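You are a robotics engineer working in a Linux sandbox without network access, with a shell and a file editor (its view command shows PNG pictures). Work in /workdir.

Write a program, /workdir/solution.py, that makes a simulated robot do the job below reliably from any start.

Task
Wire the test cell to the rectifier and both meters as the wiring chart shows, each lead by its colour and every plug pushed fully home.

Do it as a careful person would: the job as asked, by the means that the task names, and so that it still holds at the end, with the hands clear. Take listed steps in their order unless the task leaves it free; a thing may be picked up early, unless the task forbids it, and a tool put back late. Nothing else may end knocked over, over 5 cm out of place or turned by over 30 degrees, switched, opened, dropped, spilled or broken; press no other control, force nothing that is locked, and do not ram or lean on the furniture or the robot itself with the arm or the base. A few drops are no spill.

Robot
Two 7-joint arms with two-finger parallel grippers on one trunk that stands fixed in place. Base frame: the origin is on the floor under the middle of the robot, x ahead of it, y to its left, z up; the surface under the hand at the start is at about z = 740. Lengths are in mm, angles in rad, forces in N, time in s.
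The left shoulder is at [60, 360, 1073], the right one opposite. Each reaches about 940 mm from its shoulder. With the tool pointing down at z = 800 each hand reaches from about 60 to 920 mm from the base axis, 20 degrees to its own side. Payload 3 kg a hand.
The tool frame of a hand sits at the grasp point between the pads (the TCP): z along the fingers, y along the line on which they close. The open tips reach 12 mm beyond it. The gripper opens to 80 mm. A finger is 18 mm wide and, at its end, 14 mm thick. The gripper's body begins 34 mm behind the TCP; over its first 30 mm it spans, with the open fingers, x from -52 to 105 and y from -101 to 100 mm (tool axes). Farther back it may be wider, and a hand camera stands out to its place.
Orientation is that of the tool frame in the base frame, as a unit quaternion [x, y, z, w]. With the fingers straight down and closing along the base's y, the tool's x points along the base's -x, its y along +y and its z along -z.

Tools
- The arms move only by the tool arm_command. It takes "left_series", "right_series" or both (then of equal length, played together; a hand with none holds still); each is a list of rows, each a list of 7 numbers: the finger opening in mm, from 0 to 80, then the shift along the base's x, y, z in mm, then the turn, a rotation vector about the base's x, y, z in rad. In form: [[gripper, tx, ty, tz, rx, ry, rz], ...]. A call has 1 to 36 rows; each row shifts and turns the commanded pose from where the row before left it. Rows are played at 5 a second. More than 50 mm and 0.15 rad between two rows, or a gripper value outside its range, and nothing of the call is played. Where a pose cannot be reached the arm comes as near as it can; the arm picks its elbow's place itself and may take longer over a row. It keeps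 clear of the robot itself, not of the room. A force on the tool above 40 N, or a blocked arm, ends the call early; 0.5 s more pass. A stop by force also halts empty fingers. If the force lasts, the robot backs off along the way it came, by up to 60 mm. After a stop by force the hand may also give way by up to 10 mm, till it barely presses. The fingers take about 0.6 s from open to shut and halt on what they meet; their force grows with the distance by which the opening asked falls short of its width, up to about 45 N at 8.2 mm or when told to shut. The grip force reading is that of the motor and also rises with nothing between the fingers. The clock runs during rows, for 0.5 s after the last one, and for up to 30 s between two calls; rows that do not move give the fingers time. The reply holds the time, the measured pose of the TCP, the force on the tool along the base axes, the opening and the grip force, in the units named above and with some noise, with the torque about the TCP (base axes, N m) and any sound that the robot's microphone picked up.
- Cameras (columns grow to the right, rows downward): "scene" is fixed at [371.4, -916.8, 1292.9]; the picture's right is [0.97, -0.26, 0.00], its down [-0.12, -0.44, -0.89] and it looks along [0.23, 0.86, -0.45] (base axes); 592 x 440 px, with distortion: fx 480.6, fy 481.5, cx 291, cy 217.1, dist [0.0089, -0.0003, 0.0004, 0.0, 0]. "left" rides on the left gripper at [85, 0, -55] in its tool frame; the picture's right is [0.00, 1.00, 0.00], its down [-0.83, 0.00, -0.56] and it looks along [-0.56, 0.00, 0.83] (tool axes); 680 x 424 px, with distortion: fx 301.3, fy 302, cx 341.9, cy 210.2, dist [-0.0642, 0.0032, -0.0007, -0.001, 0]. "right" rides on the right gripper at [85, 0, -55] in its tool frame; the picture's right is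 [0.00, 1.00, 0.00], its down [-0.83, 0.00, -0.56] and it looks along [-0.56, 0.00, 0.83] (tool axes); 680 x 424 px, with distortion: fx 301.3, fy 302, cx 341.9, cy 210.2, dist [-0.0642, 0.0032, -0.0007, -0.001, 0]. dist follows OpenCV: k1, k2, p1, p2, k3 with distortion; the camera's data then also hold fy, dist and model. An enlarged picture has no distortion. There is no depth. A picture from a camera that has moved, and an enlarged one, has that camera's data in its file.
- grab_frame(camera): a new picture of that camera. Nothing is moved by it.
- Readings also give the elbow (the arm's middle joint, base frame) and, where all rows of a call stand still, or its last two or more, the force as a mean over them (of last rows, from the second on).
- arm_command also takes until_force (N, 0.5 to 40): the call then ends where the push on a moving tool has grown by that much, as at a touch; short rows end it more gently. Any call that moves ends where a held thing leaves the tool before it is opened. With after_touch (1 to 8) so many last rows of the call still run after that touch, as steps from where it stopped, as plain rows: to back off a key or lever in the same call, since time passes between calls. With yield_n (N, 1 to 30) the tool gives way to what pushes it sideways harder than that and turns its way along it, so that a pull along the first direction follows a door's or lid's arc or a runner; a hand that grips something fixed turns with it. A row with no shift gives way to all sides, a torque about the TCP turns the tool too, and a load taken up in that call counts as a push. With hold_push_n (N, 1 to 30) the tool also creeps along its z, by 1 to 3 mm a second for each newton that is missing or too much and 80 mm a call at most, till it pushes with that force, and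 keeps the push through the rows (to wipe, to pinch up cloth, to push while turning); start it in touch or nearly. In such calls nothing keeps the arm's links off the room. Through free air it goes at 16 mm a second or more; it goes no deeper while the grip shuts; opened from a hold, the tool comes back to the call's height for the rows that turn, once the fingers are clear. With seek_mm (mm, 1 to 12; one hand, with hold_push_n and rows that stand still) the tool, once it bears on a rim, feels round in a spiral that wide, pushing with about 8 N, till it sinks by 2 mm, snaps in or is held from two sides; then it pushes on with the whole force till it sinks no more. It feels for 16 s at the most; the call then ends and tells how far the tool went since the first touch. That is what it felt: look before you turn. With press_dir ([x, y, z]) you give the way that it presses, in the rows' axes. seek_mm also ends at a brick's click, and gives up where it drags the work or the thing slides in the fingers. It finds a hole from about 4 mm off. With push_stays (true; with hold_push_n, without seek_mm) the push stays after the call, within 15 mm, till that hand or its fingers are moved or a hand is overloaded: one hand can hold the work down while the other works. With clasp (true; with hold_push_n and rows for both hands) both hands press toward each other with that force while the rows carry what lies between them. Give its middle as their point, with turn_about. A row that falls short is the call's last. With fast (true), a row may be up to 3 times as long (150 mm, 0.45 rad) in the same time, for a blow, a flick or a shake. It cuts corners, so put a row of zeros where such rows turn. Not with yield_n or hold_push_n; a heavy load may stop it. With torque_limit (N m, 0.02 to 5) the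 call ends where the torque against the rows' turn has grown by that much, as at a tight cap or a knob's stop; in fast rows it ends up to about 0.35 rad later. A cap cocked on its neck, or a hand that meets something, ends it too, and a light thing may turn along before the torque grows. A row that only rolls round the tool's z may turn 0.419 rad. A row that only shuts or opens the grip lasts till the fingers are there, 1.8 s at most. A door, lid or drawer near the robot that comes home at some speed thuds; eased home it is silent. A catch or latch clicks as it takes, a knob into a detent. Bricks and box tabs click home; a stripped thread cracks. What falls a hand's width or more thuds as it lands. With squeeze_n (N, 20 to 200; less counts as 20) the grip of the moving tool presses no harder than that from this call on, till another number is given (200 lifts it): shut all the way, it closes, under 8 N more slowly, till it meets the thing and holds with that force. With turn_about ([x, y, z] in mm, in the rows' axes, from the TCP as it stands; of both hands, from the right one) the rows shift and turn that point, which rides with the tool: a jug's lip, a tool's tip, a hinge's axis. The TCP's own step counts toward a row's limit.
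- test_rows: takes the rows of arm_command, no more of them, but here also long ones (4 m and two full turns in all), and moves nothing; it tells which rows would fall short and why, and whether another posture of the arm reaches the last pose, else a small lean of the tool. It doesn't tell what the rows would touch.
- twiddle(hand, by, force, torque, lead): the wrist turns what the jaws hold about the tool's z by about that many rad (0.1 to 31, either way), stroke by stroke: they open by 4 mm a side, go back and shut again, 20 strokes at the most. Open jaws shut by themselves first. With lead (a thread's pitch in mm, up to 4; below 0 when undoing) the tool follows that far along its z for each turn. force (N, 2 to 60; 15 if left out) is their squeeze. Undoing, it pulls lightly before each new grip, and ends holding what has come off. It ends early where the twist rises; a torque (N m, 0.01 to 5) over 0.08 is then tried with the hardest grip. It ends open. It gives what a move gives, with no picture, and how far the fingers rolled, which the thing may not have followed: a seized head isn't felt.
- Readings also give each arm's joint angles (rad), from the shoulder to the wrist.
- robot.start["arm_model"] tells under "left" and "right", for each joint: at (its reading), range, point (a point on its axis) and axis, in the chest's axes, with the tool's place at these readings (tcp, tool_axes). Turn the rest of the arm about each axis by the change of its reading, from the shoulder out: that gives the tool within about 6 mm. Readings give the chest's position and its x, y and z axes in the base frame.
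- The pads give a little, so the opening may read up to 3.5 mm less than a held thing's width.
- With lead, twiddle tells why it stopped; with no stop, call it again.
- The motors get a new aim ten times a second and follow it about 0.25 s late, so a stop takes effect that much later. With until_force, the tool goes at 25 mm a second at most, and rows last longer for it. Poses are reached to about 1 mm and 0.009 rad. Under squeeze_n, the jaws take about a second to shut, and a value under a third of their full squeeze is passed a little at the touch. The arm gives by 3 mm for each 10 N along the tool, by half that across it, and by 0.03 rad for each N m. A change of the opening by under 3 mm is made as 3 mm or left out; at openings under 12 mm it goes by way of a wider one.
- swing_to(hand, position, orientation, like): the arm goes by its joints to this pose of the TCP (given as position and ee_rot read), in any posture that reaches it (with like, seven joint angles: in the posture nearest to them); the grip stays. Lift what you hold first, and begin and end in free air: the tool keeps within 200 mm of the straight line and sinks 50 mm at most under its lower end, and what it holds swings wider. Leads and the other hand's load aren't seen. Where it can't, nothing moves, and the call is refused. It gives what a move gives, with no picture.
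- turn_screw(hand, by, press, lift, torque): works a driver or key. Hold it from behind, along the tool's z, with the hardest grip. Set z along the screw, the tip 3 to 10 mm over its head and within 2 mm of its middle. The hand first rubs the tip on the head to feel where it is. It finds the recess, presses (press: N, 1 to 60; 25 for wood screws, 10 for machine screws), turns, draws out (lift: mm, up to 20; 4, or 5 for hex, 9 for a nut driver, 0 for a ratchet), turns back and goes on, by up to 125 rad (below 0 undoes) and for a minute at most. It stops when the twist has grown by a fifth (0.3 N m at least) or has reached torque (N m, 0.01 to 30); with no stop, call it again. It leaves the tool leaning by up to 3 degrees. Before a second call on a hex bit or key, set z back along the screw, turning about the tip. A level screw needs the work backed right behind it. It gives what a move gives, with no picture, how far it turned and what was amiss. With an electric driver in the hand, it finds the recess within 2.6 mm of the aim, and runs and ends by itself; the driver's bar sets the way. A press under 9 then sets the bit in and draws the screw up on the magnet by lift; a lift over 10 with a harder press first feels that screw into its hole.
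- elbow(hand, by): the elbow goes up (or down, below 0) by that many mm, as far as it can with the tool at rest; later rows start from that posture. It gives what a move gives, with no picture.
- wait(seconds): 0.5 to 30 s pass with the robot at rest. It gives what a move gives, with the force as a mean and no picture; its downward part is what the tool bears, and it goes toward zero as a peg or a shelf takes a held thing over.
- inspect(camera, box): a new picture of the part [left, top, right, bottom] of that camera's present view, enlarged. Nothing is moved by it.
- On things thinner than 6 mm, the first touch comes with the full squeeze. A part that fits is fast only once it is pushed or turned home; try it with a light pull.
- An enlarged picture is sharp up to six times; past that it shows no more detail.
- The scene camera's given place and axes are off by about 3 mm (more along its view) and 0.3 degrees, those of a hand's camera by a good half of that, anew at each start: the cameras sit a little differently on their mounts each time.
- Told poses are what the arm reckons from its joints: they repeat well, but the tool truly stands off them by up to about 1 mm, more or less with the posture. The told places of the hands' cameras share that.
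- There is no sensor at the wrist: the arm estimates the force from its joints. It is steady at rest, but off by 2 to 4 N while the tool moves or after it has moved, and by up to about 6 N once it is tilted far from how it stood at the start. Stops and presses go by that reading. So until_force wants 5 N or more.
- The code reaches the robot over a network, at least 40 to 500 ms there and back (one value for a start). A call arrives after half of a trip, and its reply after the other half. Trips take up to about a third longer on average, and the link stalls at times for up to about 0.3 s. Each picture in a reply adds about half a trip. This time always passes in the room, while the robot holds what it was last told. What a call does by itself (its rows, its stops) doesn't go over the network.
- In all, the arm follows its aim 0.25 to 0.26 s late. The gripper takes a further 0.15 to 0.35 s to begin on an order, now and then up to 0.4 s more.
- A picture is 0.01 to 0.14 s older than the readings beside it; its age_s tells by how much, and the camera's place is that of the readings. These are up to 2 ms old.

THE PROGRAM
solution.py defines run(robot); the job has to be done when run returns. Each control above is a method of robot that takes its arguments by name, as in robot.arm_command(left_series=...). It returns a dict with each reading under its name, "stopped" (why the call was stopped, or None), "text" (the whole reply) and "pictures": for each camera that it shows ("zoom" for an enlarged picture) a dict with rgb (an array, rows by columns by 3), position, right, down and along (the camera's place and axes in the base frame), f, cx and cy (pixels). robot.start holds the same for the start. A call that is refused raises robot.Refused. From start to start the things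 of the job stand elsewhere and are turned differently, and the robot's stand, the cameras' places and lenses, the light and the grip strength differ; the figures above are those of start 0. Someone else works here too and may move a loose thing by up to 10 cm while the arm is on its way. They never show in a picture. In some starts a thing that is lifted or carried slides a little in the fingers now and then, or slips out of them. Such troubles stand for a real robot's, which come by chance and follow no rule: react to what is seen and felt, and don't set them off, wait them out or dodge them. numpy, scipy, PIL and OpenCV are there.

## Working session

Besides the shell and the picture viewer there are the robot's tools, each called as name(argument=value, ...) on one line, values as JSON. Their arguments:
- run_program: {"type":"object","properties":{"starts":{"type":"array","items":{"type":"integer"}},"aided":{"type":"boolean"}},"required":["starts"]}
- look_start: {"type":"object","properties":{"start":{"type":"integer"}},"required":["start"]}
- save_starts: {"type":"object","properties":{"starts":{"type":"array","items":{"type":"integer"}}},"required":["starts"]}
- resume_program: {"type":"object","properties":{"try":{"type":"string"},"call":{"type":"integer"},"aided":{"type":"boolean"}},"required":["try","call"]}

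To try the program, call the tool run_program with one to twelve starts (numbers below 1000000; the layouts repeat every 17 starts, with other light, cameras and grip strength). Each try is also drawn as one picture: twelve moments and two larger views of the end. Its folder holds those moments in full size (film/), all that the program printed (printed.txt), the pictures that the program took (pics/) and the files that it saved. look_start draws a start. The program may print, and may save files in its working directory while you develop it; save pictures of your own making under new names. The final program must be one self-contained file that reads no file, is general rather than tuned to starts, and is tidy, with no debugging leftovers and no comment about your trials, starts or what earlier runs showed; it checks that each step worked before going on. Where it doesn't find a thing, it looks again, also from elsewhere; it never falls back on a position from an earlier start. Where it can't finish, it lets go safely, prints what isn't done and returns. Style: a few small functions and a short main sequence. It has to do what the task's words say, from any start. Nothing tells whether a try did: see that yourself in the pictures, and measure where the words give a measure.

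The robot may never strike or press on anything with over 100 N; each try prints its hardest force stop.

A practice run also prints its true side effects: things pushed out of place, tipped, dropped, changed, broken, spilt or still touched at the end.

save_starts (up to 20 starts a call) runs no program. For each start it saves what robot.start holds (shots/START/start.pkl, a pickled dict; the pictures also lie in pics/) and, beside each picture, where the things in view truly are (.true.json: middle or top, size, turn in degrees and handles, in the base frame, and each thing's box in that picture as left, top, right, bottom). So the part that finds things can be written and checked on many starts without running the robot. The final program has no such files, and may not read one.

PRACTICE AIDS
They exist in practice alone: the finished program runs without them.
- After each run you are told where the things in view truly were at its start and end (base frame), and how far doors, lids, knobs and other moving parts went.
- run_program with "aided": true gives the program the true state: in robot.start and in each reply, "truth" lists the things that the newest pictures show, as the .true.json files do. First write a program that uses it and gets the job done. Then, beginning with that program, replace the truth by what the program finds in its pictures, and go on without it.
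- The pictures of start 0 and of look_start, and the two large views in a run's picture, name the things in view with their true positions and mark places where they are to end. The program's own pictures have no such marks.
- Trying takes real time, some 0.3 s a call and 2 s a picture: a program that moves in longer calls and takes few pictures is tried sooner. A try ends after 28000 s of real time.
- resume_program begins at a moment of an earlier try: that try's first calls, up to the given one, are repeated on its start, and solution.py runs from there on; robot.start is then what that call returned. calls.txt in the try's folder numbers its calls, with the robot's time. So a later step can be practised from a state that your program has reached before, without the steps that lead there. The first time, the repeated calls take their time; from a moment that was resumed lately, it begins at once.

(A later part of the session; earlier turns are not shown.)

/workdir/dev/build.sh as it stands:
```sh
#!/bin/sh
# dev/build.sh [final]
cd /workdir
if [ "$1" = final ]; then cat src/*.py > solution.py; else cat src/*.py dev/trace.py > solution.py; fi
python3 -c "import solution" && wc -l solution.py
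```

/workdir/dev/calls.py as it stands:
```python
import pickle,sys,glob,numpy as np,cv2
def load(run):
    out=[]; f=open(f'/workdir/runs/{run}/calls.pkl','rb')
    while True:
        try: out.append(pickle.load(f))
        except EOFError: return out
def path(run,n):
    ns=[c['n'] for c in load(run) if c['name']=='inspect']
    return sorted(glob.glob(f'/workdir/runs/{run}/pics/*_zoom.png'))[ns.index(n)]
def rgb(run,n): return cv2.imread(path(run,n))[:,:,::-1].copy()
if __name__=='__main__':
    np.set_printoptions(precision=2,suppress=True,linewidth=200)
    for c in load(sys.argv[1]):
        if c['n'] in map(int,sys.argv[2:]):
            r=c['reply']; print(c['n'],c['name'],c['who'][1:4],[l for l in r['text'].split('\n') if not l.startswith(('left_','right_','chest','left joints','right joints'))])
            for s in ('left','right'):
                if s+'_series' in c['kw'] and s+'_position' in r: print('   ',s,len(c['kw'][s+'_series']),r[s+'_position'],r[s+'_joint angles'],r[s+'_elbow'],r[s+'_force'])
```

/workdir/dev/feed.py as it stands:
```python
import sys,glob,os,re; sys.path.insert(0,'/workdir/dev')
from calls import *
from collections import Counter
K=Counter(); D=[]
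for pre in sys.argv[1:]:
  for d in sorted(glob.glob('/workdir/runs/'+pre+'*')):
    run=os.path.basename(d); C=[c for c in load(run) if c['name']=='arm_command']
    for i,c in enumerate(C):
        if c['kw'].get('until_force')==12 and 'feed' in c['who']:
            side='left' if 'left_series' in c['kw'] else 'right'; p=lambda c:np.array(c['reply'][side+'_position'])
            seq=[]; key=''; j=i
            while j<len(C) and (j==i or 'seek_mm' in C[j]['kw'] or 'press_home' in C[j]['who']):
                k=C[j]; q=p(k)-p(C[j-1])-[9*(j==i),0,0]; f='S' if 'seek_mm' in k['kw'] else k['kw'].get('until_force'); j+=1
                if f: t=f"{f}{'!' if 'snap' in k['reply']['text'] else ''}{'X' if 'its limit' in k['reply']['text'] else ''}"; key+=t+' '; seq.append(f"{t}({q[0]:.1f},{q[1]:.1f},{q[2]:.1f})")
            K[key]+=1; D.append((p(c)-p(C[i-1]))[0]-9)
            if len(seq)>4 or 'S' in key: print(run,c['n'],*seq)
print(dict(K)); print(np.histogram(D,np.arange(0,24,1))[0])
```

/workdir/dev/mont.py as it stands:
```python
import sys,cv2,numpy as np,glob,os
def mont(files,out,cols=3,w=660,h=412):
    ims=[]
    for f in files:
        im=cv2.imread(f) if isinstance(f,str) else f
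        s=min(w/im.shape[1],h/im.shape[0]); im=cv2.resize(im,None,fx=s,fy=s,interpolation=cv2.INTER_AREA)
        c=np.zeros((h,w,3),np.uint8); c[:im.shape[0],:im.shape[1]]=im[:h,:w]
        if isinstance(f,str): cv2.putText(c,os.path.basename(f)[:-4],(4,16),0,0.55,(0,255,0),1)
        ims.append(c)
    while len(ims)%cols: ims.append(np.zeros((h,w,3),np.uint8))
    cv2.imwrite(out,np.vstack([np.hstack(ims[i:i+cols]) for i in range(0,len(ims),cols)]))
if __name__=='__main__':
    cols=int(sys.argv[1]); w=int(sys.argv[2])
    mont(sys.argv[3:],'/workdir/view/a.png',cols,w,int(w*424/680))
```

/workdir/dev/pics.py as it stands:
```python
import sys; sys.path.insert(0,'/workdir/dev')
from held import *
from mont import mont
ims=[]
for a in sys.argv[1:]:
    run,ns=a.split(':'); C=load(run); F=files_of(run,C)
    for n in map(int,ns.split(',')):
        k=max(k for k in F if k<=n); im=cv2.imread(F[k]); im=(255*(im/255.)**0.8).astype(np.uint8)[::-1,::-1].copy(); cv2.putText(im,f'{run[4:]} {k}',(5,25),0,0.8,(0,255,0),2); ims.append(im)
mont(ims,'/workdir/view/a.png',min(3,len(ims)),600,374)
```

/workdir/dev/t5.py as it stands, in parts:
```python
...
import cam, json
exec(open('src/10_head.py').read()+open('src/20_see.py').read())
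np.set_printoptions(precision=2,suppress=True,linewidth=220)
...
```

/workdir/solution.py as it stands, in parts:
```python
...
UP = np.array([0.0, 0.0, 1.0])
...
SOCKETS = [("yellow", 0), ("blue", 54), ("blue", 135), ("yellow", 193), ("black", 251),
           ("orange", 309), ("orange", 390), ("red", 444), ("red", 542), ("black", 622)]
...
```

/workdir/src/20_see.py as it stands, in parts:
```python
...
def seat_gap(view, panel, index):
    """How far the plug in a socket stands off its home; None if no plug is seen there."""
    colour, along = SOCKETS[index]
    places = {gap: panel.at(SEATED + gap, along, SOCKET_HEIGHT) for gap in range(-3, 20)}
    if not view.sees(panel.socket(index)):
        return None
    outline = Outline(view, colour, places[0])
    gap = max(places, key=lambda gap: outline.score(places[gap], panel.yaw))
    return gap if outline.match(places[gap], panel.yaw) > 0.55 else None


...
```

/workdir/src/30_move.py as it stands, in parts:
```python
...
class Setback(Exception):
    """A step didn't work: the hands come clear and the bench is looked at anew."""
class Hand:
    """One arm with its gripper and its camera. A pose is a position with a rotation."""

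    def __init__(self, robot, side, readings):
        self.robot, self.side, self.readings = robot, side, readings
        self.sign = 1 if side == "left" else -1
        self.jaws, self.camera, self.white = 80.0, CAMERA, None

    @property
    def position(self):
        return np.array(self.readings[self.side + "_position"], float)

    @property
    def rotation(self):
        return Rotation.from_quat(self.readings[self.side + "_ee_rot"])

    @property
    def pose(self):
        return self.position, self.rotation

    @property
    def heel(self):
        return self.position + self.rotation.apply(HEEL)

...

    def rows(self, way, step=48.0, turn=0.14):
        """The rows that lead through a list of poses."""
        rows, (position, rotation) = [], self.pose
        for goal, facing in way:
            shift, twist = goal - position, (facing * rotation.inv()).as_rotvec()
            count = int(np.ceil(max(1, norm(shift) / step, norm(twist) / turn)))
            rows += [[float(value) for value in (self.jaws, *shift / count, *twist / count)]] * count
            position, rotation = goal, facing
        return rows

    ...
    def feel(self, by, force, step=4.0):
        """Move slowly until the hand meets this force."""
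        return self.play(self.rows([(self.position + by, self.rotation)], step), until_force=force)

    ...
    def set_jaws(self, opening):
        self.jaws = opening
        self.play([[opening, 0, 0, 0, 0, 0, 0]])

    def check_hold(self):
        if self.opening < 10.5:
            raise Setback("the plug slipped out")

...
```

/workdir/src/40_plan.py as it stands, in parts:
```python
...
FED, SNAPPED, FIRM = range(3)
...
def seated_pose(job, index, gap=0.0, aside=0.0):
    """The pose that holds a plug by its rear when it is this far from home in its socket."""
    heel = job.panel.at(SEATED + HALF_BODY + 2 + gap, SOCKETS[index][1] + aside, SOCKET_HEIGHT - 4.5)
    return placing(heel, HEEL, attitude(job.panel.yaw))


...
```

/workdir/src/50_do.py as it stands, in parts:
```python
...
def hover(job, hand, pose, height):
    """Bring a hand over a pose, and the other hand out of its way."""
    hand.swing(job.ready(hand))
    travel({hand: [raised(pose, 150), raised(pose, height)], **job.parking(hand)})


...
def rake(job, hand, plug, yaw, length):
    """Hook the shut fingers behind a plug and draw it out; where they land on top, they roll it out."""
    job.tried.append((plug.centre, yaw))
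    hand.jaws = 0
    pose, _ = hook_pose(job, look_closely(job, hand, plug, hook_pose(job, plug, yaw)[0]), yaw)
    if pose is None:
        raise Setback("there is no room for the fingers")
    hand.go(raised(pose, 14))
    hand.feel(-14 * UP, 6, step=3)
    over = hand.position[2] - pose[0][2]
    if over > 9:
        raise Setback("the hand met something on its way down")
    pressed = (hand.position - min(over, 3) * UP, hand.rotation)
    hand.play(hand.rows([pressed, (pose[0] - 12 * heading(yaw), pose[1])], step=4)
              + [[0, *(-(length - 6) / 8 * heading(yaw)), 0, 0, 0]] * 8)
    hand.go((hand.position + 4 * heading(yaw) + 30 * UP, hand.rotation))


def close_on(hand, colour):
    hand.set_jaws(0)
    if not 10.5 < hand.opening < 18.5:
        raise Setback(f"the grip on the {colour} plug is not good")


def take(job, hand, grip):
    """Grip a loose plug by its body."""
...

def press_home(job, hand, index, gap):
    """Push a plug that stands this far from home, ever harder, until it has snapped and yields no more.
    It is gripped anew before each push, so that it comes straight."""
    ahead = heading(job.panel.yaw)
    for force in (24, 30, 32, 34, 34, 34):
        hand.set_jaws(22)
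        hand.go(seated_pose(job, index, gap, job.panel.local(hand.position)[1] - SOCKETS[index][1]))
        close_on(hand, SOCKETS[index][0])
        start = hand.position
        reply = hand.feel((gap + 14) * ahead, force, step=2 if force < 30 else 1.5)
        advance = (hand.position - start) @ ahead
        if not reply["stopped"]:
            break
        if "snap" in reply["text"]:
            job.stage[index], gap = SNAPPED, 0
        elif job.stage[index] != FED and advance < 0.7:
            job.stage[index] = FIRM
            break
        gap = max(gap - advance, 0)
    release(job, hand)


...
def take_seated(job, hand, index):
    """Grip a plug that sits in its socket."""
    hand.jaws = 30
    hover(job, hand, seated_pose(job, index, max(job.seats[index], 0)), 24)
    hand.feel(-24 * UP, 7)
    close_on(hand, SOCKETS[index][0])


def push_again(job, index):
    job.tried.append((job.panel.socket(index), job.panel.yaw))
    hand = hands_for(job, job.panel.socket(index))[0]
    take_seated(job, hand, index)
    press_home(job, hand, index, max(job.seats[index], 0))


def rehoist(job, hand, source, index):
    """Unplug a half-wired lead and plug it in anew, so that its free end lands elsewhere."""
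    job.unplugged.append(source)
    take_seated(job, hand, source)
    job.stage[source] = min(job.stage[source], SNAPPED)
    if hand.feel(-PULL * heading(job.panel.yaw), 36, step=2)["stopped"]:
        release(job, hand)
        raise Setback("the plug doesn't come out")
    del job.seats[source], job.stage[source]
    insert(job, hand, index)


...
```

run_program(starts=[3454,3572,3699,3809,3940,4050])

```text
start 3454: the program ran to its end; ended at 735 s after 449 calls; force stops 0; side effects: none; picture: runs/015_start3454/film.png
truly, at the start (base frame, mm): black lead middle [607.0, 175.0, 743.0]; black plug middle [635.0, 451.0, 746.0], turned 86.0 degrees; black plug middle [586.0, -101.0, 746.0], turned 94.0 degrees; yellow lead middle [561.0, -63.0, 743.0]; yellow plug middle [512.0, 138.0, 746.0], turned 118.0 degrees; yellow plug middle [615.0, -263.0, 746.0], turned 166.0 degrees; orange lead middle [529.0, 72.0, 745.0]; orange plug middle [590.0, 237.0, 746.0], turned 15.0 degrees; orange plug middle [486.0, -99.0, 746.0], turned 149.0 degrees; blue lead middle [664.0, -169.0, 743.0]; blue plug middle [660.0, -2.0, 746.0], turned 172.0 degrees; blue plug middle [668.0, -336.0, 746.0], turned 150.0 degrees; red lead middle [734.0, 183.0, 743.0]; red plug middle [716.0, 349.0, 746.0], turned -73.0 degrees; red plug middle [753.0, 17.0, 746.0], turned -154.0 degrees
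truly, at the end (base frame, mm): black lead middle [674.0, 149.0, 758.0]; black plug middle [780.0, 335.0, 788.0], turned 61.0 degrees; black plug middle [780.0, -36.0, 788.0], turned -108.0 degrees; yellow lead middle [680.0, -190.0, 763.0]; yellow plug middle [780.0, -94.0, 788.0], turned -61.0 degrees; yellow plug middle [780.0, -287.0, 788.0], turned -112.0 degrees; orange lead middle [687.0, 62.0, 764.0]; orange plug middle [780.0, 103.0, 788.0], turned -84.0 degrees; orange plug middle [780.0, 22.0, 788.0], turned -90.0 degrees; blue lead middle [691.0, -194.0, 765.0]; blue plug middle [780.0, -152.0, 788.0], turned -38.0 degrees; blue plug middle [780.0, -233.0, 788.0], turned 118.0 degrees; red lead middle [693.0, 197.0, 768.0]; red plug middle [780.0, 255.0, 788.0], turned -90.0 degrees; red plug middle [780.0, 157.0, 788.0], turned -90.0 degrees
Trying anew: dropped.
Not done: these plugs are not home: black

start 3572: the program ran to its end; ended at 693 s after 374 calls; force stops 0; side effects: none; picture: runs/015_start3572/film.png
truly, at the start (base frame, mm): black lead middle [493.0, 51.0, 743.0]; black plug middle [541.0, 324.0, 746.0], turned 83.0 degrees; black plug middle [446.0, -222.0, 746.0], turned 91.0 degrees; yellow lead middle [512.0, -77.0, 743.0]; yellow plug middle [533.0, 129.0, 746.0], turned 84.0 degrees; yellow plug middle [490.0, -283.0, 746.0], turned 151.0 degrees; orange lead middle [597.0, 37.0, 743.0]; orange plug middle [621.0, 213.0, 746.0], turned 13.0 degrees; orange plug middle [574.0, -138.0, 746.0], turned 151.0 degrees; blue lead middle [659.0, -96.0, 743.0]; blue plug middle [699.0, 66.0, 746.0], turned 157.0 degrees; blue plug middle [619.0, -258.0, 746.0], turned 135.0 degrees; red lead middle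 [673.0, 130.0, 743.0]; red plug middle [689.0, 296.0, 746.0], turned -85.0 degrees; red plug middle [658.0, -37.0, 746.0], turned -166.0 degrees; masking cap middle [580.0, 530.0, 768.0], turned -90.0 degrees
truly, at the end (base frame, mm): black lead middle [623.0, 99.0, 760.0]; black plug middle [730.0, 285.0, 788.0], turned 64.0 degrees; black plug middle [730.0, -86.0, 788.0], turned -129.0 degrees; yellow lead middle [629.0, -239.0, 765.0]; yellow plug middle [730.0, -337.0, 788.0], turned 90.0 degrees; yellow plug middle [730.0, -144.0, 788.0], turned 90.0 degrees; orange lead middle [636.0, 12.0, 765.0]; orange plug middle [730.0, -28.0, 788.0], turned -72.0 degrees; orange plug middle [730.0, 53.0, 788.0], turned -172.0 degrees; blue lead middle [641.0, -244.0, 767.0]; blue plug middle [730.0, -283.0, 788.0], turned -71.0 degrees; blue plug middle [730.0, -202.0, 788.0], turned -115.0 degrees; red lead middle [644.0, 144.0, 769.0]; red plug middle [730.0, 205.0, 788.0], turned -106.0 degrees; red plug middle [730.0, 107.0, 788.0], turned -91.0 degrees
Trying anew: the grip on the yellow plug is not good.
Trying anew: the grip on the yellow plug is not good.
Trying anew: dropped.
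All ten plugs are home.

start 3699: the program ran to its end; ended at 756 s after 372 calls; force stops 0; side effects: none; picture: runs/015_start3699/film.png
truly, at the start (base frame, mm): black lead middle [430.0, -13.0, 743.0]; black plug middle [452.0, 263.0, 746.0], turned 88.0 degrees; yellow lead middle [658.0, 4.0, 743.0]; yellow plug middle [660.0, 210.0, 746.0], turned 82.0 degrees; yellow plug middle [682.0, -201.0, 746.0], turned 103.0 degrees; orange lead middle [609.0, 136.0, 743.0]; orange plug middle [629.0, 312.0, 746.0], turned -12.0 degrees; orange plug middle [592.0, -40.0, 746.0], turned 169.0 degrees; blue lead middle [620.0, -121.0, 743.0]; blue plug middle [622.0, 46.0, 746.0], turned 170.0 degrees; blue plug middle [617.0, -288.0, 746.0], turned 149.0 degrees; red lead middle [694.0, 175.0, 743.0]; red plug middle [683.0, 342.0, 746.0], turned -76.0 degrees; red plug middle [706.0, 8.0, 746.0], turned -157.0 degrees
truly, at the end (base frame, mm): black lead middle [623.0, 150.0, 759.0]; black plug middle [730.0, 335.0, 788.0], turned 50.0 degrees; black plug middle [730.0, -36.0, 788.0], turned 107.0 degrees; yellow lead middle [630.0, -190.0, 762.0]; yellow plug middle [730.0, -94.0, 788.0], turned -81.0 degrees; yellow plug middle [730.0, -287.0, 788.0], turned 163.0 degrees; orange lead middle [637.0, 62.0, 765.0]; orange plug middle [730.0, 103.0, 788.0], turned -41.0 degrees; orange plug middle [730.0, 22.0, 788.0], turned 102.0 degrees; blue lead middle [641.0, -200.0, 769.0]; blue plug middle [730.0, -233.0, 788.0], turned 90.0 degrees; blue plug middle [730.0, -152.0, 788.0], turned 90.0 degrees; red lead middle [643.0, 205.0, 767.0]; red plug middle [730.0, 157.0, 788.0], turned 85.0 degrees; red plug middle [730.0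, 255.0, 788.0], turned 138.0 degrees
Trying anew: dropped.
All ten plugs are home.

start 3809: the program ran to its end; ended at 660 s after 324 calls; force stops 0; side effects: none; picture: runs/015_start3809/film.png
truly, at the start (base frame, mm): black lead middle [497.0, 107.0, 743.0]; black plug middle [519.0, 383.0, 746.0], turned 88.0 degrees; black plug middle [474.0, -169.0, 746.0], turned 96.0 degrees; yellow lead middle [566.0, 53.0, 743.0]; yellow plug middle [611.0, 255.0, 746.0], turned 75.0 degrees; yellow plug middle [520.0, -149.0, 746.0], turned 98.0 degrees; orange lead middle [573.0, 220.0, 744.0]; orange plug middle [572.0, 397.0, 746.0], turned 142.0 degrees; orange plug middle [583.0, 43.0, 747.0], turned -85.0 degrees; blue lead middle [637.0, -140.0, 743.0]; blue plug middle [639.0, 27.0, 746.0], turned 171.0 degrees; blue plug middle [636.0, -307.0, 746.0], turned 148.0 degrees; red lead middle [705.0, 283.0, 743.0]; red plug middle [699.0, 449.0, 746.0], turned -78.0 degrees; red plug middle [711.0, 116.0, 746.0], turned -159.0 degrees
truly, at the end (base frame, mm): black lead middle [623.0, 200.0, 759.0]; black plug middle [730.0, 385.0, 788.0], turned -81.0 degrees; black plug middle [730.0, 14.0, 788.0], turned -167.0 degrees; yellow lead middle [630.0, -140.0, 763.0]; yellow plug middle [730.0, -44.0, 788.0], turned 49.0 degrees; yellow plug middle [730.0, -237.0, 788.0], turned -103.0 degrees; orange lead middle [637.0, 112.0, 765.0]; orange plug middle [730.0, 153.0, 788.0], turned -18.0 degrees; orange plug middle [730.0, 72.0, 788.0], turned 121.0 degrees; blue lead middle [641.0, -144.0, 766.0]; blue plug middle [730.0, -102.0, 788.0], turned -34.0 degrees; blue plug middle [730.0, -183.0, 788.0], turned -158.0 degrees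; red lead middle [642.0, 255.0, 769.0]; red plug middle [730.0, 207.0, 788.0], turned 3.0 degrees; red plug middle [730.0, 305.0, 788.0], turned 85.0 degrees
All ten plugs are home.

start 3940: the program ran to its end; ended at 587 s after 338 calls; force stops 0; side effects: none; picture: runs/015_start3940/film.png
truly, at the start (base frame, mm): black lead middle [501.0, -29.0, 743.0]; black plug middle [476.0, 247.0, 746.0], turned 98.0 degrees; black plug middle [527.0, -305.0, 746.0], turned 106.0 degrees; yellow lead middle [570.0, -68.0, 743.0]; yellow plug middle [580.0, 139.0, 746.0], turned 88.0 degrees; yellow plug middle [560.0, -275.0, 746.0], turned 154.0 degrees; orange lead middle [625.0, 131.0, 743.0]; orange plug middle [619.0, 308.0, 746.0], turned 23.0 degrees; orange plug middle [632.0, -46.0, 746.0], turned 160.0 degrees; blue lead middle [711.0, -88.0, 743.0]; blue plug middle [681.0, 76.0, 746.0], turned -179.0 degrees; blue plug middle [742.0, -252.0, 746.0], turned 159.0 degrees; red lead middle [713.0, 188.0, 743.0]; red plug middle [702.0, 355.0, 746.0], turned -76.0 degrees; red plug middle [723.0, 21.0, 746.0], turned -157.0 degrees
truly, at the end (base frame, mm): black lead middle [673.0, 150.0, 759.0]; black plug middle [780.0, 335.0, 788.0], turned 25.0 degrees; black plug middle [780.0, -36.0, 788.0], turned 93.0 degrees; yellow lead middle [680.0, -191.0, 762.0]; yellow plug middle [780.0, -94.0, 788.0], turned -67.0 degrees; yellow plug middle [780.0, -287.0, 788.0], turned 99.0 degrees; orange lead middle [687.0, 62.0, 765.0]; orange plug middle [780.0, 103.0, 788.0], turned -22.0 degrees; orange plug middle [780.0, 22.0, 788.0], turned 115.0 degrees; blue lead middle [692.0, -194.0, 767.0]; blue plug middle [780.0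, -233.0, 788.0], turned -81.0 degrees; blue plug middle [780.0, -152.0, 788.0], turned 98.0 degrees; red lead middle [692.0, 204.0, 768.0]; red plug middle [780.0, 157.0, 788.0], turned 74.0 degrees; red plug middle [780.0, 255.0, 788.0], turned -116.0 degrees
Trying anew: dropped.
All ten plugs are home.

start 4050: the program ran to its end; ended at 608 s after 347 calls; force stops 0; side effects: none; picture: runs/015_start4050/film.png
truly, at the start (base frame, mm): black lead middle [430.0, 122.0, 743.0]; black plug middle [444.0, 398.0, 746.0], turned 90.0 degrees; black plug middle [415.0, -155.0, 746.0], turned 98.0 degrees; yellow lead middle [577.0, -60.0, 743.0]; yellow plug middle [513.0, 137.0, 746.0], turned -79.0 degrees; yellow plug middle [640.0, -257.0, 746.0], turned 168.0 degrees; orange lead middle [524.0, 135.0, 743.0]; orange plug middle [502.0, 311.0, 746.0], turned 31.0 degrees; orange plug middle [546.0, -41.0, 746.0], turned 156.0 degrees; blue lead middle [613.0, 6.0, 743.0]; blue plug middle [643.0, 170.0, 746.0], turned -173.0 degrees; blue plug middle [589.0, -159.0, 746.0], turned -109.0 degrees; red lead middle [623.0, 133.0, 745.0]; red plug middle [622.0, 300.0, 746.0], turned 64.0 degrees; red plug middle [645.0, -31.0, 747.0], turned -75.0 degrees
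truly, at the end (base frame, mm): black lead middle [573.0, 150.0, 759.0]; black plug middle [680.0, 335.0, 788.0], turned 85.0 degrees; black plug middle [680.0, -36.0, 788.0], turned 76.0 degrees; yellow lead middle [580.0, -191.0, 763.0]; yellow plug middle [680.0, -94.0, 788.0], turned -77.0 degrees; yellow plug middle [680.0, -287.0, 788.0], turned -130.0 degrees; orange lead middle [587.0, 63.0, 765.0]; orange plug middle [680.0, 103.0, 788.0], turned -29.0 degrees; orange plug middle [680.0, 22.0, 788.0], turned 169.0 degrees; blue lead middle [593.0, -193.0, 765.0]; blue plug middle [680.0, -233.0, 788.0], turned 73.0 degrees; blue plug middle [680.0, -152.0, 788.0], turned -119.0 degrees; red lead middle [597.0, 184.0, 778.0]; red plug middle [680.0, 157.0, 788.0], turned -90.0 degrees; red plug middle [680.0, 255.0, 788.0], turned 90.0 degrees
Trying anew: dropped.
Trying anew: the grip on the red plug is not good.
All ten plugs are home.
```

```bash
cd /workdir; python3 dev/feed.py 015 | cut -c1-220; grep -e PUSH_AG -e END -e 'survey home' runs/015_start3454/log.txt | cut -c1-200; grep -h -B6 'is not good' runs/015*/log.txt | cut -c1-130
```

```text
015_start3572 227 12(-0.9,0.4,-0.8) S(32.3,3.5,3.3)
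015_start3572 359 12(1.8,-0.6,-0.7) S!(17.0,-0.2,1.3) 24(0.1,-0.3,-0.5)
015_start3699 213 12(4.9,-0.3,-0.9) S!(18.1,-0.6,2.4) 24(0.1,-0.5,-0.3)
015_start3940 316 12(1.7,0.5,0.1) S(13.7,-2.0,0.2) 24(2.7,-0.3,0.2) 30!(1.6,0.4,0.1) 32(0.1,0.0,-0.2)
{'12 24! 30 ': 48, '12 24! 30 32 ': 2, '12 24! ': 1, '12! 24 30 ': 3, '12 S ': 1, '12 S! 24 ': 2, '12! 24 ': 4, '12 S 24 30! 32 ': 1}
[ 0  2  0  0  1  0  0  0  0  1  0  3  2 10 12  8 10  4  3  3  2  0  0]
[330   580] survey home 0:-1 1:-1 2:-1 3:-1 4:-1 5:0 6:0 7:-1 8:1 9:0
[330   580] PUSH_AGAIN 4
[365   629] survey home 0:-1 1:-1 2:-1 3:-1 4:-1 5:-1 6:-1 7:-1 8:0 9:0
[365   629] PUSH_AGAIN 4
[400   678] survey home 0:-2 1:-1 2:-1 3:-1 4:-1 5:-1 6:-1 7:-1 8:0 9:0
[400   678] PUSH_AGAIN 4
[435   728] survey home 0:-1 1:-1 2:-1 3:-1 4:-1 5:-1 6:-1 7:-1 8:-1 9:0
[439   730] survey home 0:-1 1:-1 2:-1 3:0 4:-1 5:-1 6:-1 7:-1 8:0 9:0
[443   732] survey home 0:-1 1:-1 2:-1 3:0 4:-1 5:-1 6:-1 7:-1 8:0 9:0
[447   734] survey home 0:-1 1:-1 2:-1 3:0 4:-1 5:-1 6:-1 7:-1 8:0 9:-1
[447   734] END {2: 2, 1: 2, 6: 2, 5: 2, 3: 2, 0: 2, 7: 2, 8: 2, 9: 2, 4: 0} [(0, -1), (1, -1), (2, -1), (3, 0), (4, -1), (5, -1), (6, -1), (7, -1), (8, 0), (9, -1)]
[198   345] survey yel(208,454,85°,0.91) yel(198,52,-80°,0.90) bla(198,655,78°,0.80) bla(291,120,-98°,0.79) home 1:-1 2:-1 5:-1 6:
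[198   345]   wiring_order [yellow black]
[199   345] PLUG_IN R yel(208,454,85°,0.91) grip(31°,j58,h4.5,c2.9) 3
[202   351]   look_closely yel(207,456,87°,0.94)
[204   354]      r [211.9 452.3  18.5] F [1.6, -0.3, -2.5] o 58.0 {'until_force': 7}
[205   356]      r [211.8 452.2  18.6] F [1.7, -0.3, -2.3] o 29.1 
[205   356]   SETBACK in plug_in the grip on the yellow plug is not good
--
[224   401]   held [-0.1 -0.3 -5.1] pitch 3
[227   406]      r [ 42.5 194.8  63.2] F [-0.9, 1.4, -1.6] o 11.8 {'until_force': 12} stopped in row 6 (right hand): the force on 
[228   422]      r [ 10.2 198.3  66.5] F [-3.6, 0.0, -1.4] o 11.8 {'seek_mm': 5} the right tool went since the first touch: [32.2,
[228   422]   feed 31.53
[229   423]      r [ 10.3 198.3  66.6] F [-2.6, 0.2, -0.8] o 21.8 
[231   425]      r [ 28.3 198.6  58. ] F [-1.3, 1.2, -2.6] o 0.0 
[231   425]   SETBACK in plug_in the grip on the yellow plug is not good
--
[183   328] survey red(236,524,19°,0.87) ora(189,591,98°,0.91) ora(144,252,-74°,0.91) bla(226,133,-74°,0.80) bla(246,670,84°,0.78)
[183   328]   wiring_order [red orange black]
[184   328] PLUG_IN L red(236,524,19°,0.87) grip(19°,j22,h4.5,c1.0) 8
[187   335]   look_closely red(237,526,21°,0.86)
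[189   338]      l [248.8 521.8  19.5] F [-0.5, -0.4, 1.0] o 22.0 {'until_force': 7}
[190   339]      l [249.6 522.1  23.2] F [-3.4, -0.7, 9.8] o 1.3 
[190   339]   SETBACK in plug_in the grip on the red plug is not good
```

```bash
cd /workdir && awk -F'[][]' '{split($2,a," "); if (a[1]>=285 && a[1]<=345) print}' runs/015_start3454/log.txt | cut -c1-230 | tail -32; awk -F'[][]' '{split($2,a," "); if (a[1]>=206 && a[1]<=240) print}' runs/015_start3572/log.txt | cut -c1-150; python3 dev/pics.py 015_start3572:214,224,236
```

```text
[294   531]      l [ 23.2 622.6  58.7] F [-2.2, -0.8, 0.2] o 12.2 {'until_force': 24} heard: snap stopped in row 8 (left hand): the force on the tool changed by as much as was asked; the commanded p
[295   532]      l [ 22.4 621.9  58.6] F [-1.1, -0.7, -1.2] o 22.1 
[297   534]      l [ 29.  622.4  58.2] F [-0.5, -1.3, -1.9] o 12.2 
[298   536]      l [ 28.8 622.8  58.3] F [-2.3, 0.3, -1.0] o 12.2 {'until_force': 30} stopped in row 8 (left hand): the force on the tool changed by as much as was asked; the commanded p
[299   537]      l [ 28.1 622.1  58.2] F [-0.8, -1.4, -2.7] o 30.0 
[305   545] survey bla(222,281,-54°,0.85) home 0:-2 1:-1 2:-1 3:-1 5:-2 6:-1 7:-1 8:0 9:-1
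[305   545]   wiring_order [black]
[306   545] PLUG_IN R bla(222,281,-54°,0.85) grip(-54°,j22,h2.0,c0.7) 4
[309   550]   look_closely bla(222,282,-55°,0.91)
[311   553]      r [230.1 292.3  16.4] F [1.8, 0.0, 1.5] o 22.1 {'until_force': 7}
[312   554]      r [230.3 292.5  16.5] F [1.7, 0.1, 1.5] o 12.2 
[313   558]      r [230.6 291.9  87.1] F [1.3, 0.4, 0.4] o 12.2 {'until_force': 12}
[316   561]   hole [ 0.   0.6 -1.5]
[316   561]   held [10.  -0.  -1.5] pitch 0
[319   566]      r [ 32.6 251.7  57.8] F [1.1, 1.6, 1.3] o 12.2 {'until_force': 12} stopped in row 11 (right hand): the force on the tool changed by as much as was asked; the commanded
[319   566]   feed 20.11
[320   568]      r [ 32.3 250.8  57.9] F [1.6, 1.3, 1.9] o 22.1 
[322   569]      r [ 28.9 251.   59.3] F [1.4, -0.3, 1.9] o 12.2 
[323   572]      r [ 24.  251.7  59. ] F [-21.3, -2.9, 6.7] o 12.2 {'until_force': 24} heard: snap
[324   573]      r [ 24.  251.6  58.8] F [2.5, 0.6, 1.2] o 30.0 
[330   580] survey home 0:-1 1:-1 2:-1 3:-1 4:-1 5:0 6:0 7:-1 8:1 9:0
[330   580] PUSH_AGAIN 4
[333   587]      r [ 28.5 250.9  58.3] F [1.9, 1.7, 1.2] o 30.0 {'until_force': 7}
[334   588]      r [ 28.6 251.   58.3] F [1.6, 1.9, 1.4] o 12.2 
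[335   589]      r [ 28.6 251.   58.3] F [1.9, 1.5, 1.4] o 22.1 
[337   591]      r [ 28.6 251.2  58.3] F [1.2, 0.8, 1.5] o 12.2 
[338   593]      r [ 28.4 251.6  58.3] F [-1.8, 0.8, 0.9] o 12.2 {'until_force': 24} stopped in row 6 (right hand): the force on the tool changed by as much as was asked; the commanded 
[339   594]      r [ 27.6 250.9  58.1] F [1.0, 0.3, 0.8] o 22.1 
[341   596]      r [ 29.1 251.1  58.5] F [1.5, 2.2, 1.2] o 12.2 
[342   598]      r [ 28.9 251.5  58.3] F [-1.9, 2.8, 2.1] o 12.2 {'until_force': 30} stopped in row 8 (right hand): the force on the tool changed by as much as was asked; the commanded 
[343   599]      r [ 28.1 250.9  58.6] F [2.4, 0.4, 0.0] o 22.1 
[345   601]      r [ 28.7 251.   58.5] F [2.3, 0.6, 1.9] o 12.2 
[206   357]      r [211.9 452.3  18.6] F [1.6, -0.3, -2.5] o 49.3 
[211   362] survey yel(198,50,-81°,0.90) yel(210,453,79°,0.90) bla(198,655,77°,0.80) bla(291,119,-97°,0.78) home 1:-1 2:-1 5:-1 6:-1 7:-2 8:0
[211   362]   wiring_order [yellow black]
[212   362] PLUG_IN R yel(210,453,79°,0.90) grip(37°,j50,h4.5,c3.5) 3
[215   368]   look_closely yel(209,454,81°,0.94)
[217   371]      r [214.1 451.   20.8] F [1.5, -0.5, -1.2] o 49.3 {'until_force': 7}
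[218   372]      r [214.1 451.4  23.5] F [-0.5, -1.4, 4.7] o 11.8 
[219   390]      r [214.2 450.3 456.7] F [1.2, -0.3, -2.5] o 11.8 {'until_force': 12}
[224   401]   hole [ 0.   0.5 -1.3]
[224   401]   held [-0.1 -0.3 -5.1] pitch 3
[227   406]      r [ 42.5 194.8  63.2] F [-0.9, 1.4, -1.6] o 11.8 {'until_force': 12} stopped in row 6 (right hand): the force on the tool changed by 
[228   422]      r [ 10.2 198.3  66.5] F [-3.6, 0.0, -1.4] o 11.8 {'seek_mm': 5} the right tool went since the first touch: [32.2, 3.9, 2.7] stopped i
[228   422]   feed 31.53
[229   423]      r [ 10.3 198.3  66.6] F [-2.6, 0.2, -0.8] o 21.8 
[231   425]      r [ 28.3 198.6  58. ] F [-1.3, 1.2, -2.6] o 0.0 
[231   425]   SETBACK in plug_in the grip on the yellow plug is not good
[231   425] LET_GO
[236   431] survey yel(31,210,-9°,0.91) yel(210,-62,-83°,0.90) bla(198,654,75°,0.81) bla(291,121,-97°,0.77) home 1:-1 2:-2 5:-1 6:-1 7:-1 8:-1
[236   431]   wiring_order [black yellow]
[237   431] PLUG_IN L bla(198,654,75°,0.81) grip(60°,j32,h2.0,c0.4) 9
[240   437]   look_closely bla(198,656,76°,0.79)
```

View /workdir/view/a.png

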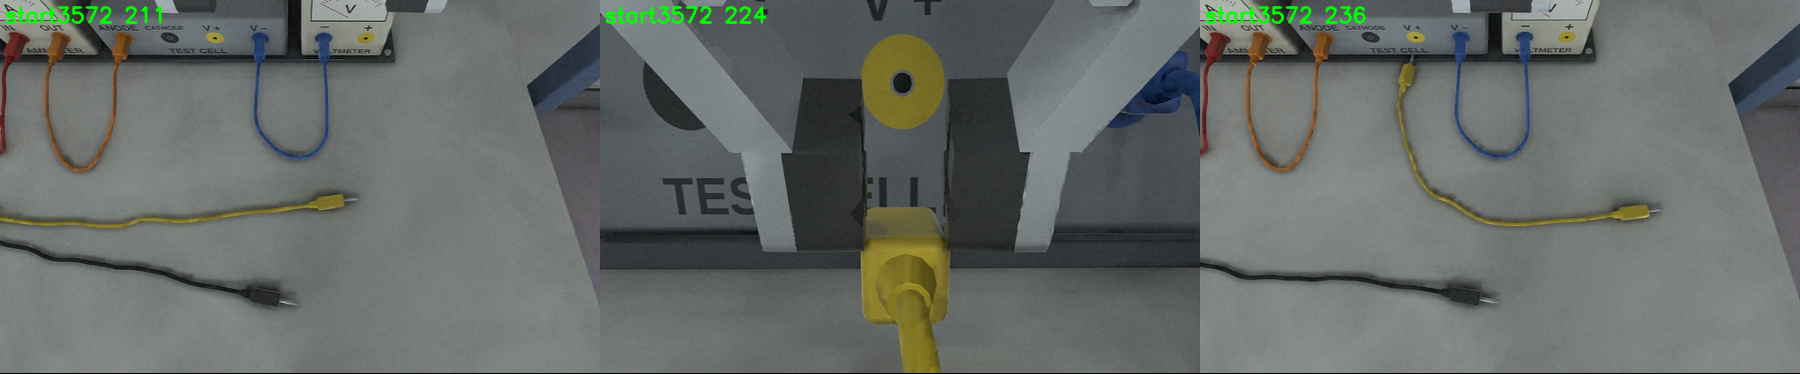

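```bash
cd /workdir && python3 - <<'E'
def sub(path, old, new):
    s=open(path).read(); assert s.count(old)==1,(path,old,s.count(old)); open(path,'w').write(s.replace(old,new))
M,P,D,S='src/30_move.py','src/40_plan.py','src/50_do.py','src/20_see.py'
sub(D,'''def close_on(hand, colour):
    hand.set_jaws(0)
    if not 10.5 < hand.opening < 18.5:
        raise Setback(f"the grip on the {colour} plug is not good")


''','')
sub(D,'''        raise Setback("the hand met something on its way down")
    close_on(hand, seen.colour)
''','''        raise Setback("the hand met something on its way down")
    hand.set_jaws(0)
    if not hand.holds_plug or hand.opening > 18.5 or hand.heel[2] > job.panel.bench + 8.5:
        raise Setback(f"the grip on the {seen.colour} plug is not good")
''')
sub(M,'''    def rows(self, way,''','''    @property
    def holds_plug(self):
        return self.opening > 10.5

    def rows(self, way,''')
sub(M,"        if self.opening < 10.5:","        if not self.holds_plug:")
sub(D,'''def press_home(''','''def close_at_socket(job, hand, index):
    hand.set_jaws(0)
    if not hand.holds_plug:
        del job.stage[index]
        raise Setback(f"the {SOCKETS[index][0]} plug isn't in its socket")


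def press_home(''')
sub(D,'''        close_on(hand, SOCKETS[index][0])
        start = hand.position
        reply = hand.feel((gap + 14) * ahead, force, step=2 if force < 30 else 1.5)
        advance = (hand.position - start) @ ahead
        if not reply["stopped"]:
            break
''','''        close_at_socket(job, hand, index)
        start = hand.position
        reply = hand.feel((gap + 20) * ahead, force, step=2 if force < 30 else 1.5)
        advance = (hand.position - start) @ ahead
''')
sub(D,"elif job.stage[index] != FED and advance < 0.7:",'elif job.stage[index] != FED and reply["stopped"] and advance < 0.7:')
sub(D,'''    hand.jaws = 30
    hover(job, hand, seated_pose(job, index, max(job.seats[index], 0)), 24)
    hand.feel(-24 * UP, 7)
    close_on(hand, SOCKETS[index][0])
''','''    hand.jaws, pose = 30, seated_pose(job, index, job.seats[index])
    hover(job, hand, pose, 24)
    hand.feel(-24 * UP, 7)
    if hand.position[2] > pose[0][2] + 6:
        raise Setback("the hand met something on its way down")
    close_at_socket(job, hand, index)
''')
sub(D,"press_home(job, hand, index, max(job.seats[index], 0))","press_home(job, hand, index, job.seats[index])")
sub(D,"    del job.seats[source], job.stage[source]\n","    del job.seats[source]\n")
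sub(S,"    return gap if outline.match","    return max(gap, 0) if outline.match")
E
sh dev/build.sh final; cat src/50_do.py; awk 'length>125' solution.py | wc -l
```

```text
1032 solution.py


# ---------------------------------------------------------------- working

LOOKOUTS = [(200, 225, 340), (120, 150, 300), (260, 300, 300), (300, 180, 340)]    # out, aside, height


def find_workplace(hands):
    """Calibrate both cameras on their own fingers and find the instruments, looking around if need be."""
    for hand in hands:
        view = hand.look([120, 130, 560, 404])
        hand.camera, hand.white = CAMERA + camera_shift(view, hand.position, hand.rotation, hand.opening), None
    for x, y in ((None, None), (540, 240), (440, 260), (620, 240), (540, 420)):
        if x:
            travel({hand: [(np.array([x, hand.sign * y, BENCH + 360]), attitude(0, 0))] for hand in hands})
        panel = find_panel([hand.look([20, 0, 660, 399]) for hand in hands], BENCH + np.arange(-60, 61, 4))
        if panel:
            return Job(hands, panel)
    return None


def overlook(job, lookout):
    """Lift the hands and back them off, bring them to a lookout and take a picture with each."""
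    for hand in sorted(job.hands, key=lambda hand: (abs(hand.position[1]) > 460, hand.position[2])):
        out, along, height = job.panel.local(hand.position)
        if height < 170:
            hand.play(hand.rows([(job.panel.at(out, along, max(height, 125)), hand.rotation),
                                 (job.panel.at(max(out, 140), along, 175), hand.rotation)]))
        place = job.panel.at(lookout[0], MID_ROW + hand.sign * lookout[1], lookout[2])
        hand.swing((place, attitude(job.panel.yaw, -8 * DEG)))
        hand.white = None
    return [hand.look([100, 0, 580, 299]) for hand in job.hands]


def note(job, views):
    """Add what both hands see: the plugs in their sockets, the loose plugs and the cables."""
    for index in sorted(job.stage.keys() - job.seats.keys()):
        gap = seat_gap(views[SOCKETS[index][1] < MID_ROW], job.panel, index)
        if gap is not None:
            job.seats[index] = gap
    for colour in COLOURS:
        left, right = (from_above(view, job.panel, colour)[1] for view in views)
        job.cover[colour] = np.maximum(job.cover.get(colour, 0), np.where(CHART[..., 1] > MID_ROW, left, right))
        count = len(job.open_sockets(colour))
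        seen = [plug for view in views for plug in find_plugs(view, job.panel, colour)] if count else []
        for plug in sorted(seen, key=lambda plug: -plug.match):
            if len(job.loose(colour)) < count and all(norm(plug.centre - other.centre) > 15 for other in job.loose(colour)):
                job.plugs.append(plug)


def survey(job, wanted=1):
    """Look at the bench anew, from one lookout after another until so many of each lead's loose plugs are found."""
    job.seats, job.plugs, job.cover = {}, [], {}
    for lookout in LOOKOUTS:
        views = overlook(job, lookout)
        note(job, views)
        if all(len(job.loose(colour)) >= min(wanted, len(job.open_sockets(colour))) for colour in COLOURS):
            break
    return views


def feel_bench(job):
    """Touch a bare spot of the bench for its level, and fit the row of sockets to that."""
    views = survey(job, wanted=0)
    spots = [job.panel.at(out, along, 0) for out, along in grid((260, 200, 320, 380), range(0, 700, 100))]
    spot = min(spots, key=lambda spot: repeats(job, spot, job.panel.yaw)
               + clutter(job, Plug("", spot, 0), spot, job.panel.yaw, (-25, 25), 30))
    job.tried.append((spot, job.panel.yaw))
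    hand, pose = hands_for(job, spot)[0], placing(spot, HEEL, attitude(job.panel.yaw, 15 * DEG))
    hand.jaws = 0
    hover(job, hand, pose, 20)
    touched = hand.feel(-36 * UP, 6, step=2)["stopped"]
    panel = touched and find_panel(views, [hand.heel[2]])
    if not panel:
        raise Setback("the bench's level wasn't felt")
    job.panel = panel


def hover(job, hand, pose, height):
    """Bring a hand over a pose, and the other hand out of its way."""
    hand.swing(job.ready(hand))
    travel({hand: [raised(pose, 150), raised(pose, height)], **job.parking(hand)})


def look_closely(job, hand, plug, pose):
    """Hover over a pose near a plug, and find the plug again from there."""
    hover(job, hand, pose, 70)
    seen = fit_plug(hand.look([170, 60, 510, 272]), plug.colour, plug.centre)
    if seen.match < 0.58 or norm(seen.centre - plug.centre) > 14 or abs(wrap(seen.yaw - plug.yaw)) > 25 * DEG:
        raise Setback(f"the {plug.colour} plug isn't where it was")
    return seen


def rake(job, hand, plug, yaw, length):
    """Hook the shut fingers behind a plug and draw it out; where they land on top, they roll it out."""
    job.tried.append((plug.centre, yaw))
    hand.jaws = 0
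    pose, _ = hook_pose(job, look_closely(job, hand, plug, hook_pose(job, plug, yaw)[0]), yaw)
    if pose is None:
        raise Setback("there is no room for the fingers")
    hand.go(raised(pose, 14))
    hand.feel(-14 * UP, 6, step=3)
    over = hand.position[2] - pose[0][2]
    if over > 9:
        raise Setback("the hand met something on its way down")
    pressed = (hand.position - min(over, 3) * UP, hand.rotation)
    hand.play(hand.rows([pressed, (pose[0] - 12 * heading(yaw), pose[1])], step=4)
              + [[0, *(-(length - 6) / 8 * heading(yaw)), 0, 0, 0]] * 8)
    hand.go((hand.position + 4 * heading(yaw) + 30 * UP, hand.rotation))


def take(job, hand, grip):
    """Grip a loose plug by its body."""
    job.tried.append((grip.heel, grip.yaw))
    hand.jaws = grip.jaws
    seen = look_closely(job, hand, grip.plug, grip.pose)
    grip = grip_at(job, seen, wrap(grip.yaw - seen.yaw))
    if not fits(job, grip.pose, hand.jaws, margin=1.5):
        raise Setback("there is no room for the hand")
    hand.go(raised(grip.pose, 16))
    hand.feel(grip.pose[0] - hand.position, 7)
    if hand.heel[2] > job.panel.bench + 8:
        raise Setback("the hand met something on its way down")
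    hand.set_jaws(0)
    if not hand.holds_plug or hand.opening > 18.5 or hand.heel[2] > job.panel.bench + 8.5:
        raise Setback(f"the grip on the {seen.colour} plug is not good")


def carry(job, hand, index):
    colour = SOCKETS[index][0]
    way = carrying_way(job, hand.pose, colour, index)
    hand.draw(*way[:2])
    for pose in way[2:]:
        hand.go(pose, step=25, turn=0.1)
        hand.check_hold()
        if pose[0][2] > job.panel.bench + CABLES[colour] + 90 and hand.wound():
            hand.swing(pose)


def take_aim(job, hand, index):
    """Look at the held plug and its socket together. Gives the pose with the pin level and its tip
    at the hole, and how far the hand has room to go from there."""
    hand.go((job.panel.at(100, SOCKETS[index][1], SOCKET_HEIGHT - 9), attitude(job.panel.yaw)))
    view = hand.look([262, 240, 422, 400])
    hand.check_hold()
    if hand.opening > 14:
        raise Setback("the plug is held by its edges")
    hole, (tip, pitch) = find_hole(view, job.panel, index), fit_held(view, *hand.pose)
    for tilt in np.arange(min(TILT - pitch, 42 * DEG), 44 * DEG, DEG):
        position, rotation = placing(hole, tip, attitude(job.panel.yaw, tilt))
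        for room in np.arange(PIN + 6, PIN - 6, -1):
            if fits(job, (position + room * heading(job.panel.yaw), rotation), hand.opening, margin=1.5):
                return (position, rotation), room
    raise Setback("the plug sits too deep in the fingers")


def feed(job, hand, index):
    """Aim the held plug and feed its pin into the socket, feeling for the hole if need be. Gives the depth reached."""
    (position, rotation), room = take_aim(job, hand, index)
    ahead = heading(job.panel.yaw)
    for _ in range(2):
        hand.go((position - 9 * ahead, rotation))
    heard = hand.feel((9 + room) * ahead, 12, step=3)["text"]
    if (hand.position - position) @ ahead < PIN / 2 and "snap" not in heard:
        heard = hand.play([[0] * 7] * 2, hold_push_n=20, press_dir=ahead.tolist(), seek_mm=5)["text"]
    job.stage[index] = SNAPPED if "snap" in heard else FED
    return PIN if "snap" in heard else (hand.position - position) @ ahead


def close_at_socket(job, hand, index):
    hand.set_jaws(0)
    if not hand.holds_plug:
        del job.stage[index]
        raise Setback(f"the {SOCKETS[index][0]} plug isn't in its socket")


def press_home(job, hand, index, gap):
    """Push a plug that stands this far from home, ever harder, until it has snapped and yields no more.
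    It is gripped anew before each push, so that it comes straight."""
    ahead = heading(job.panel.yaw)
    for force in (24, 30, 32, 34, 34, 34):
        hand.set_jaws(22)
        hand.go(seated_pose(job, index, gap, job.panel.local(hand.position)[1] - SOCKETS[index][1]))
        close_at_socket(job, hand, index)
        start = hand.position
        reply = hand.feel((gap + 20) * ahead, force, step=2 if force < 30 else 1.5)
        advance = (hand.position - start) @ ahead
        if "snap" in reply["text"]:
            job.stage[index], gap = SNAPPED, 0
        elif job.stage[index] != FED and reply["stopped"] and advance < 0.7:
            job.stage[index] = FIRM
            break
        gap = max(gap - advance, 0)
    release(job, hand)


def release(job, hand):
    hand.set_jaws(30)
    hand.play(hand.rows([(hand.position + 45 * UP - 20 * heading(job.panel.yaw), hand.rotation)]))


def insert(job, hand, index):
    """Carry the held plug to a socket and plug it in."""
    carry(job, hand, index)
    for _ in range(3):
        depth = feed(job, hand, index)
        if depth >= PIN / 2:
            return press_home(job, hand, index, max(PIN - depth, 0))
        hand.go((hand.position - (depth + 15) * heading(job.panel.yaw), hand.rotation), step=8)
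    raise Setback(f"the {SOCKETS[index][0]} plug doesn't go in")


def plug_in(job, hand, grip, index):
    take(job, hand, grip)
    insert(job, hand, index)


def take_seated(job, hand, index):
    """Grip a plug that sits in its socket."""
    hand.jaws, pose = 30, seated_pose(job, index, job.seats[index])
    hover(job, hand, pose, 24)
    hand.feel(-24 * UP, 7)
    if hand.position[2] > pose[0][2] + 6:
        raise Setback("the hand met something on its way down")
    close_at_socket(job, hand, index)


def push_again(job, index):
    job.tried.append((job.panel.socket(index), job.panel.yaw))
    hand = hands_for(job, job.panel.socket(index))[0]
    take_seated(job, hand, index)
    press_home(job, hand, index, job.seats[index])


def rehoist(job, hand, source, index):
    """Unplug a half-wired lead and plug it in anew, so that its free end lands elsewhere."""
    job.unplugged.append(source)
    take_seated(job, hand, source)
    job.stage[source] = min(job.stage[source], SNAPPED)
    if hand.feel(-PULL * heading(job.panel.yaw), 36, step=2)["stopped"]:
        release(job, hand)
        raise Setback("the plug doesn't come out")
    del job.seats[source]
    insert(job, hand, index)


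def let_go(job):
    """Put down whatever a hand still holds, away from the instruments, and open it."""
    for hand in job.hands:
        out, along, height = job.panel.local(hand.position)
        if hand.jaws == 0 and hand.opening > 2:
            if height > 30:
                hand.play(hand.rows([(job.panel.at(max(out, 110), along, height), hand.rotation)], step=20))
                hand.feel(-(height - 21) * UP, 7, step=20)
            hand.set_jaws(hand.opening + 20)


def next_step(job):
    """Do the most pressing thing for the plugs in sight. Tells whether there was one to do."""
    for index in job.seats:
        if not job.is_home(index) and repeats(job, job.panel.socket(index), job.panel.yaw) < 3:
            push_again(job, index)
            return True
    for colour in wiring_order(job):
        for plan, act in ((best_route, plug_in), (best_rehoist, rehoist), (best_rake, rake)):
            choice = plan(job, colour)
            if choice:
                act(job, *choice)
                return True
    return False


def attempt(job, step):
    """What a step gives; after a setback the hands let go, and it gives the setback."""
    try:
        return step(job)
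    except (Setback, job.hands[0].robot.Refused) as setback:
        print(f"Trying anew: {setback}.")
        let_go(job)
        return setback


def wire(job):
    for _ in range(3):
        if not attempt(job, feel_bench):
            break
    survey(job)
    idle = 0
    for _ in range(45):
        if idle > 2 or not job.unfinished():
            return
        idle = 0 if attempt(job, next_step) else idle + 1
        survey(job, wanted=2 if idle else 1)


def run(robot):
    readings = dict(robot.start)
    job = find_workplace([Hand(robot, side, readings) for side in ("left", "right")])
    if job is None:
        print("Not done: the instruments were not found.")
        return
    wire(job)
    missing = [SOCKETS[index][0] for index in job.unfinished()]
    print("Not done: these plugs are not home: " + ", ".join(missing) if missing else "All ten plugs are home.")
4
```

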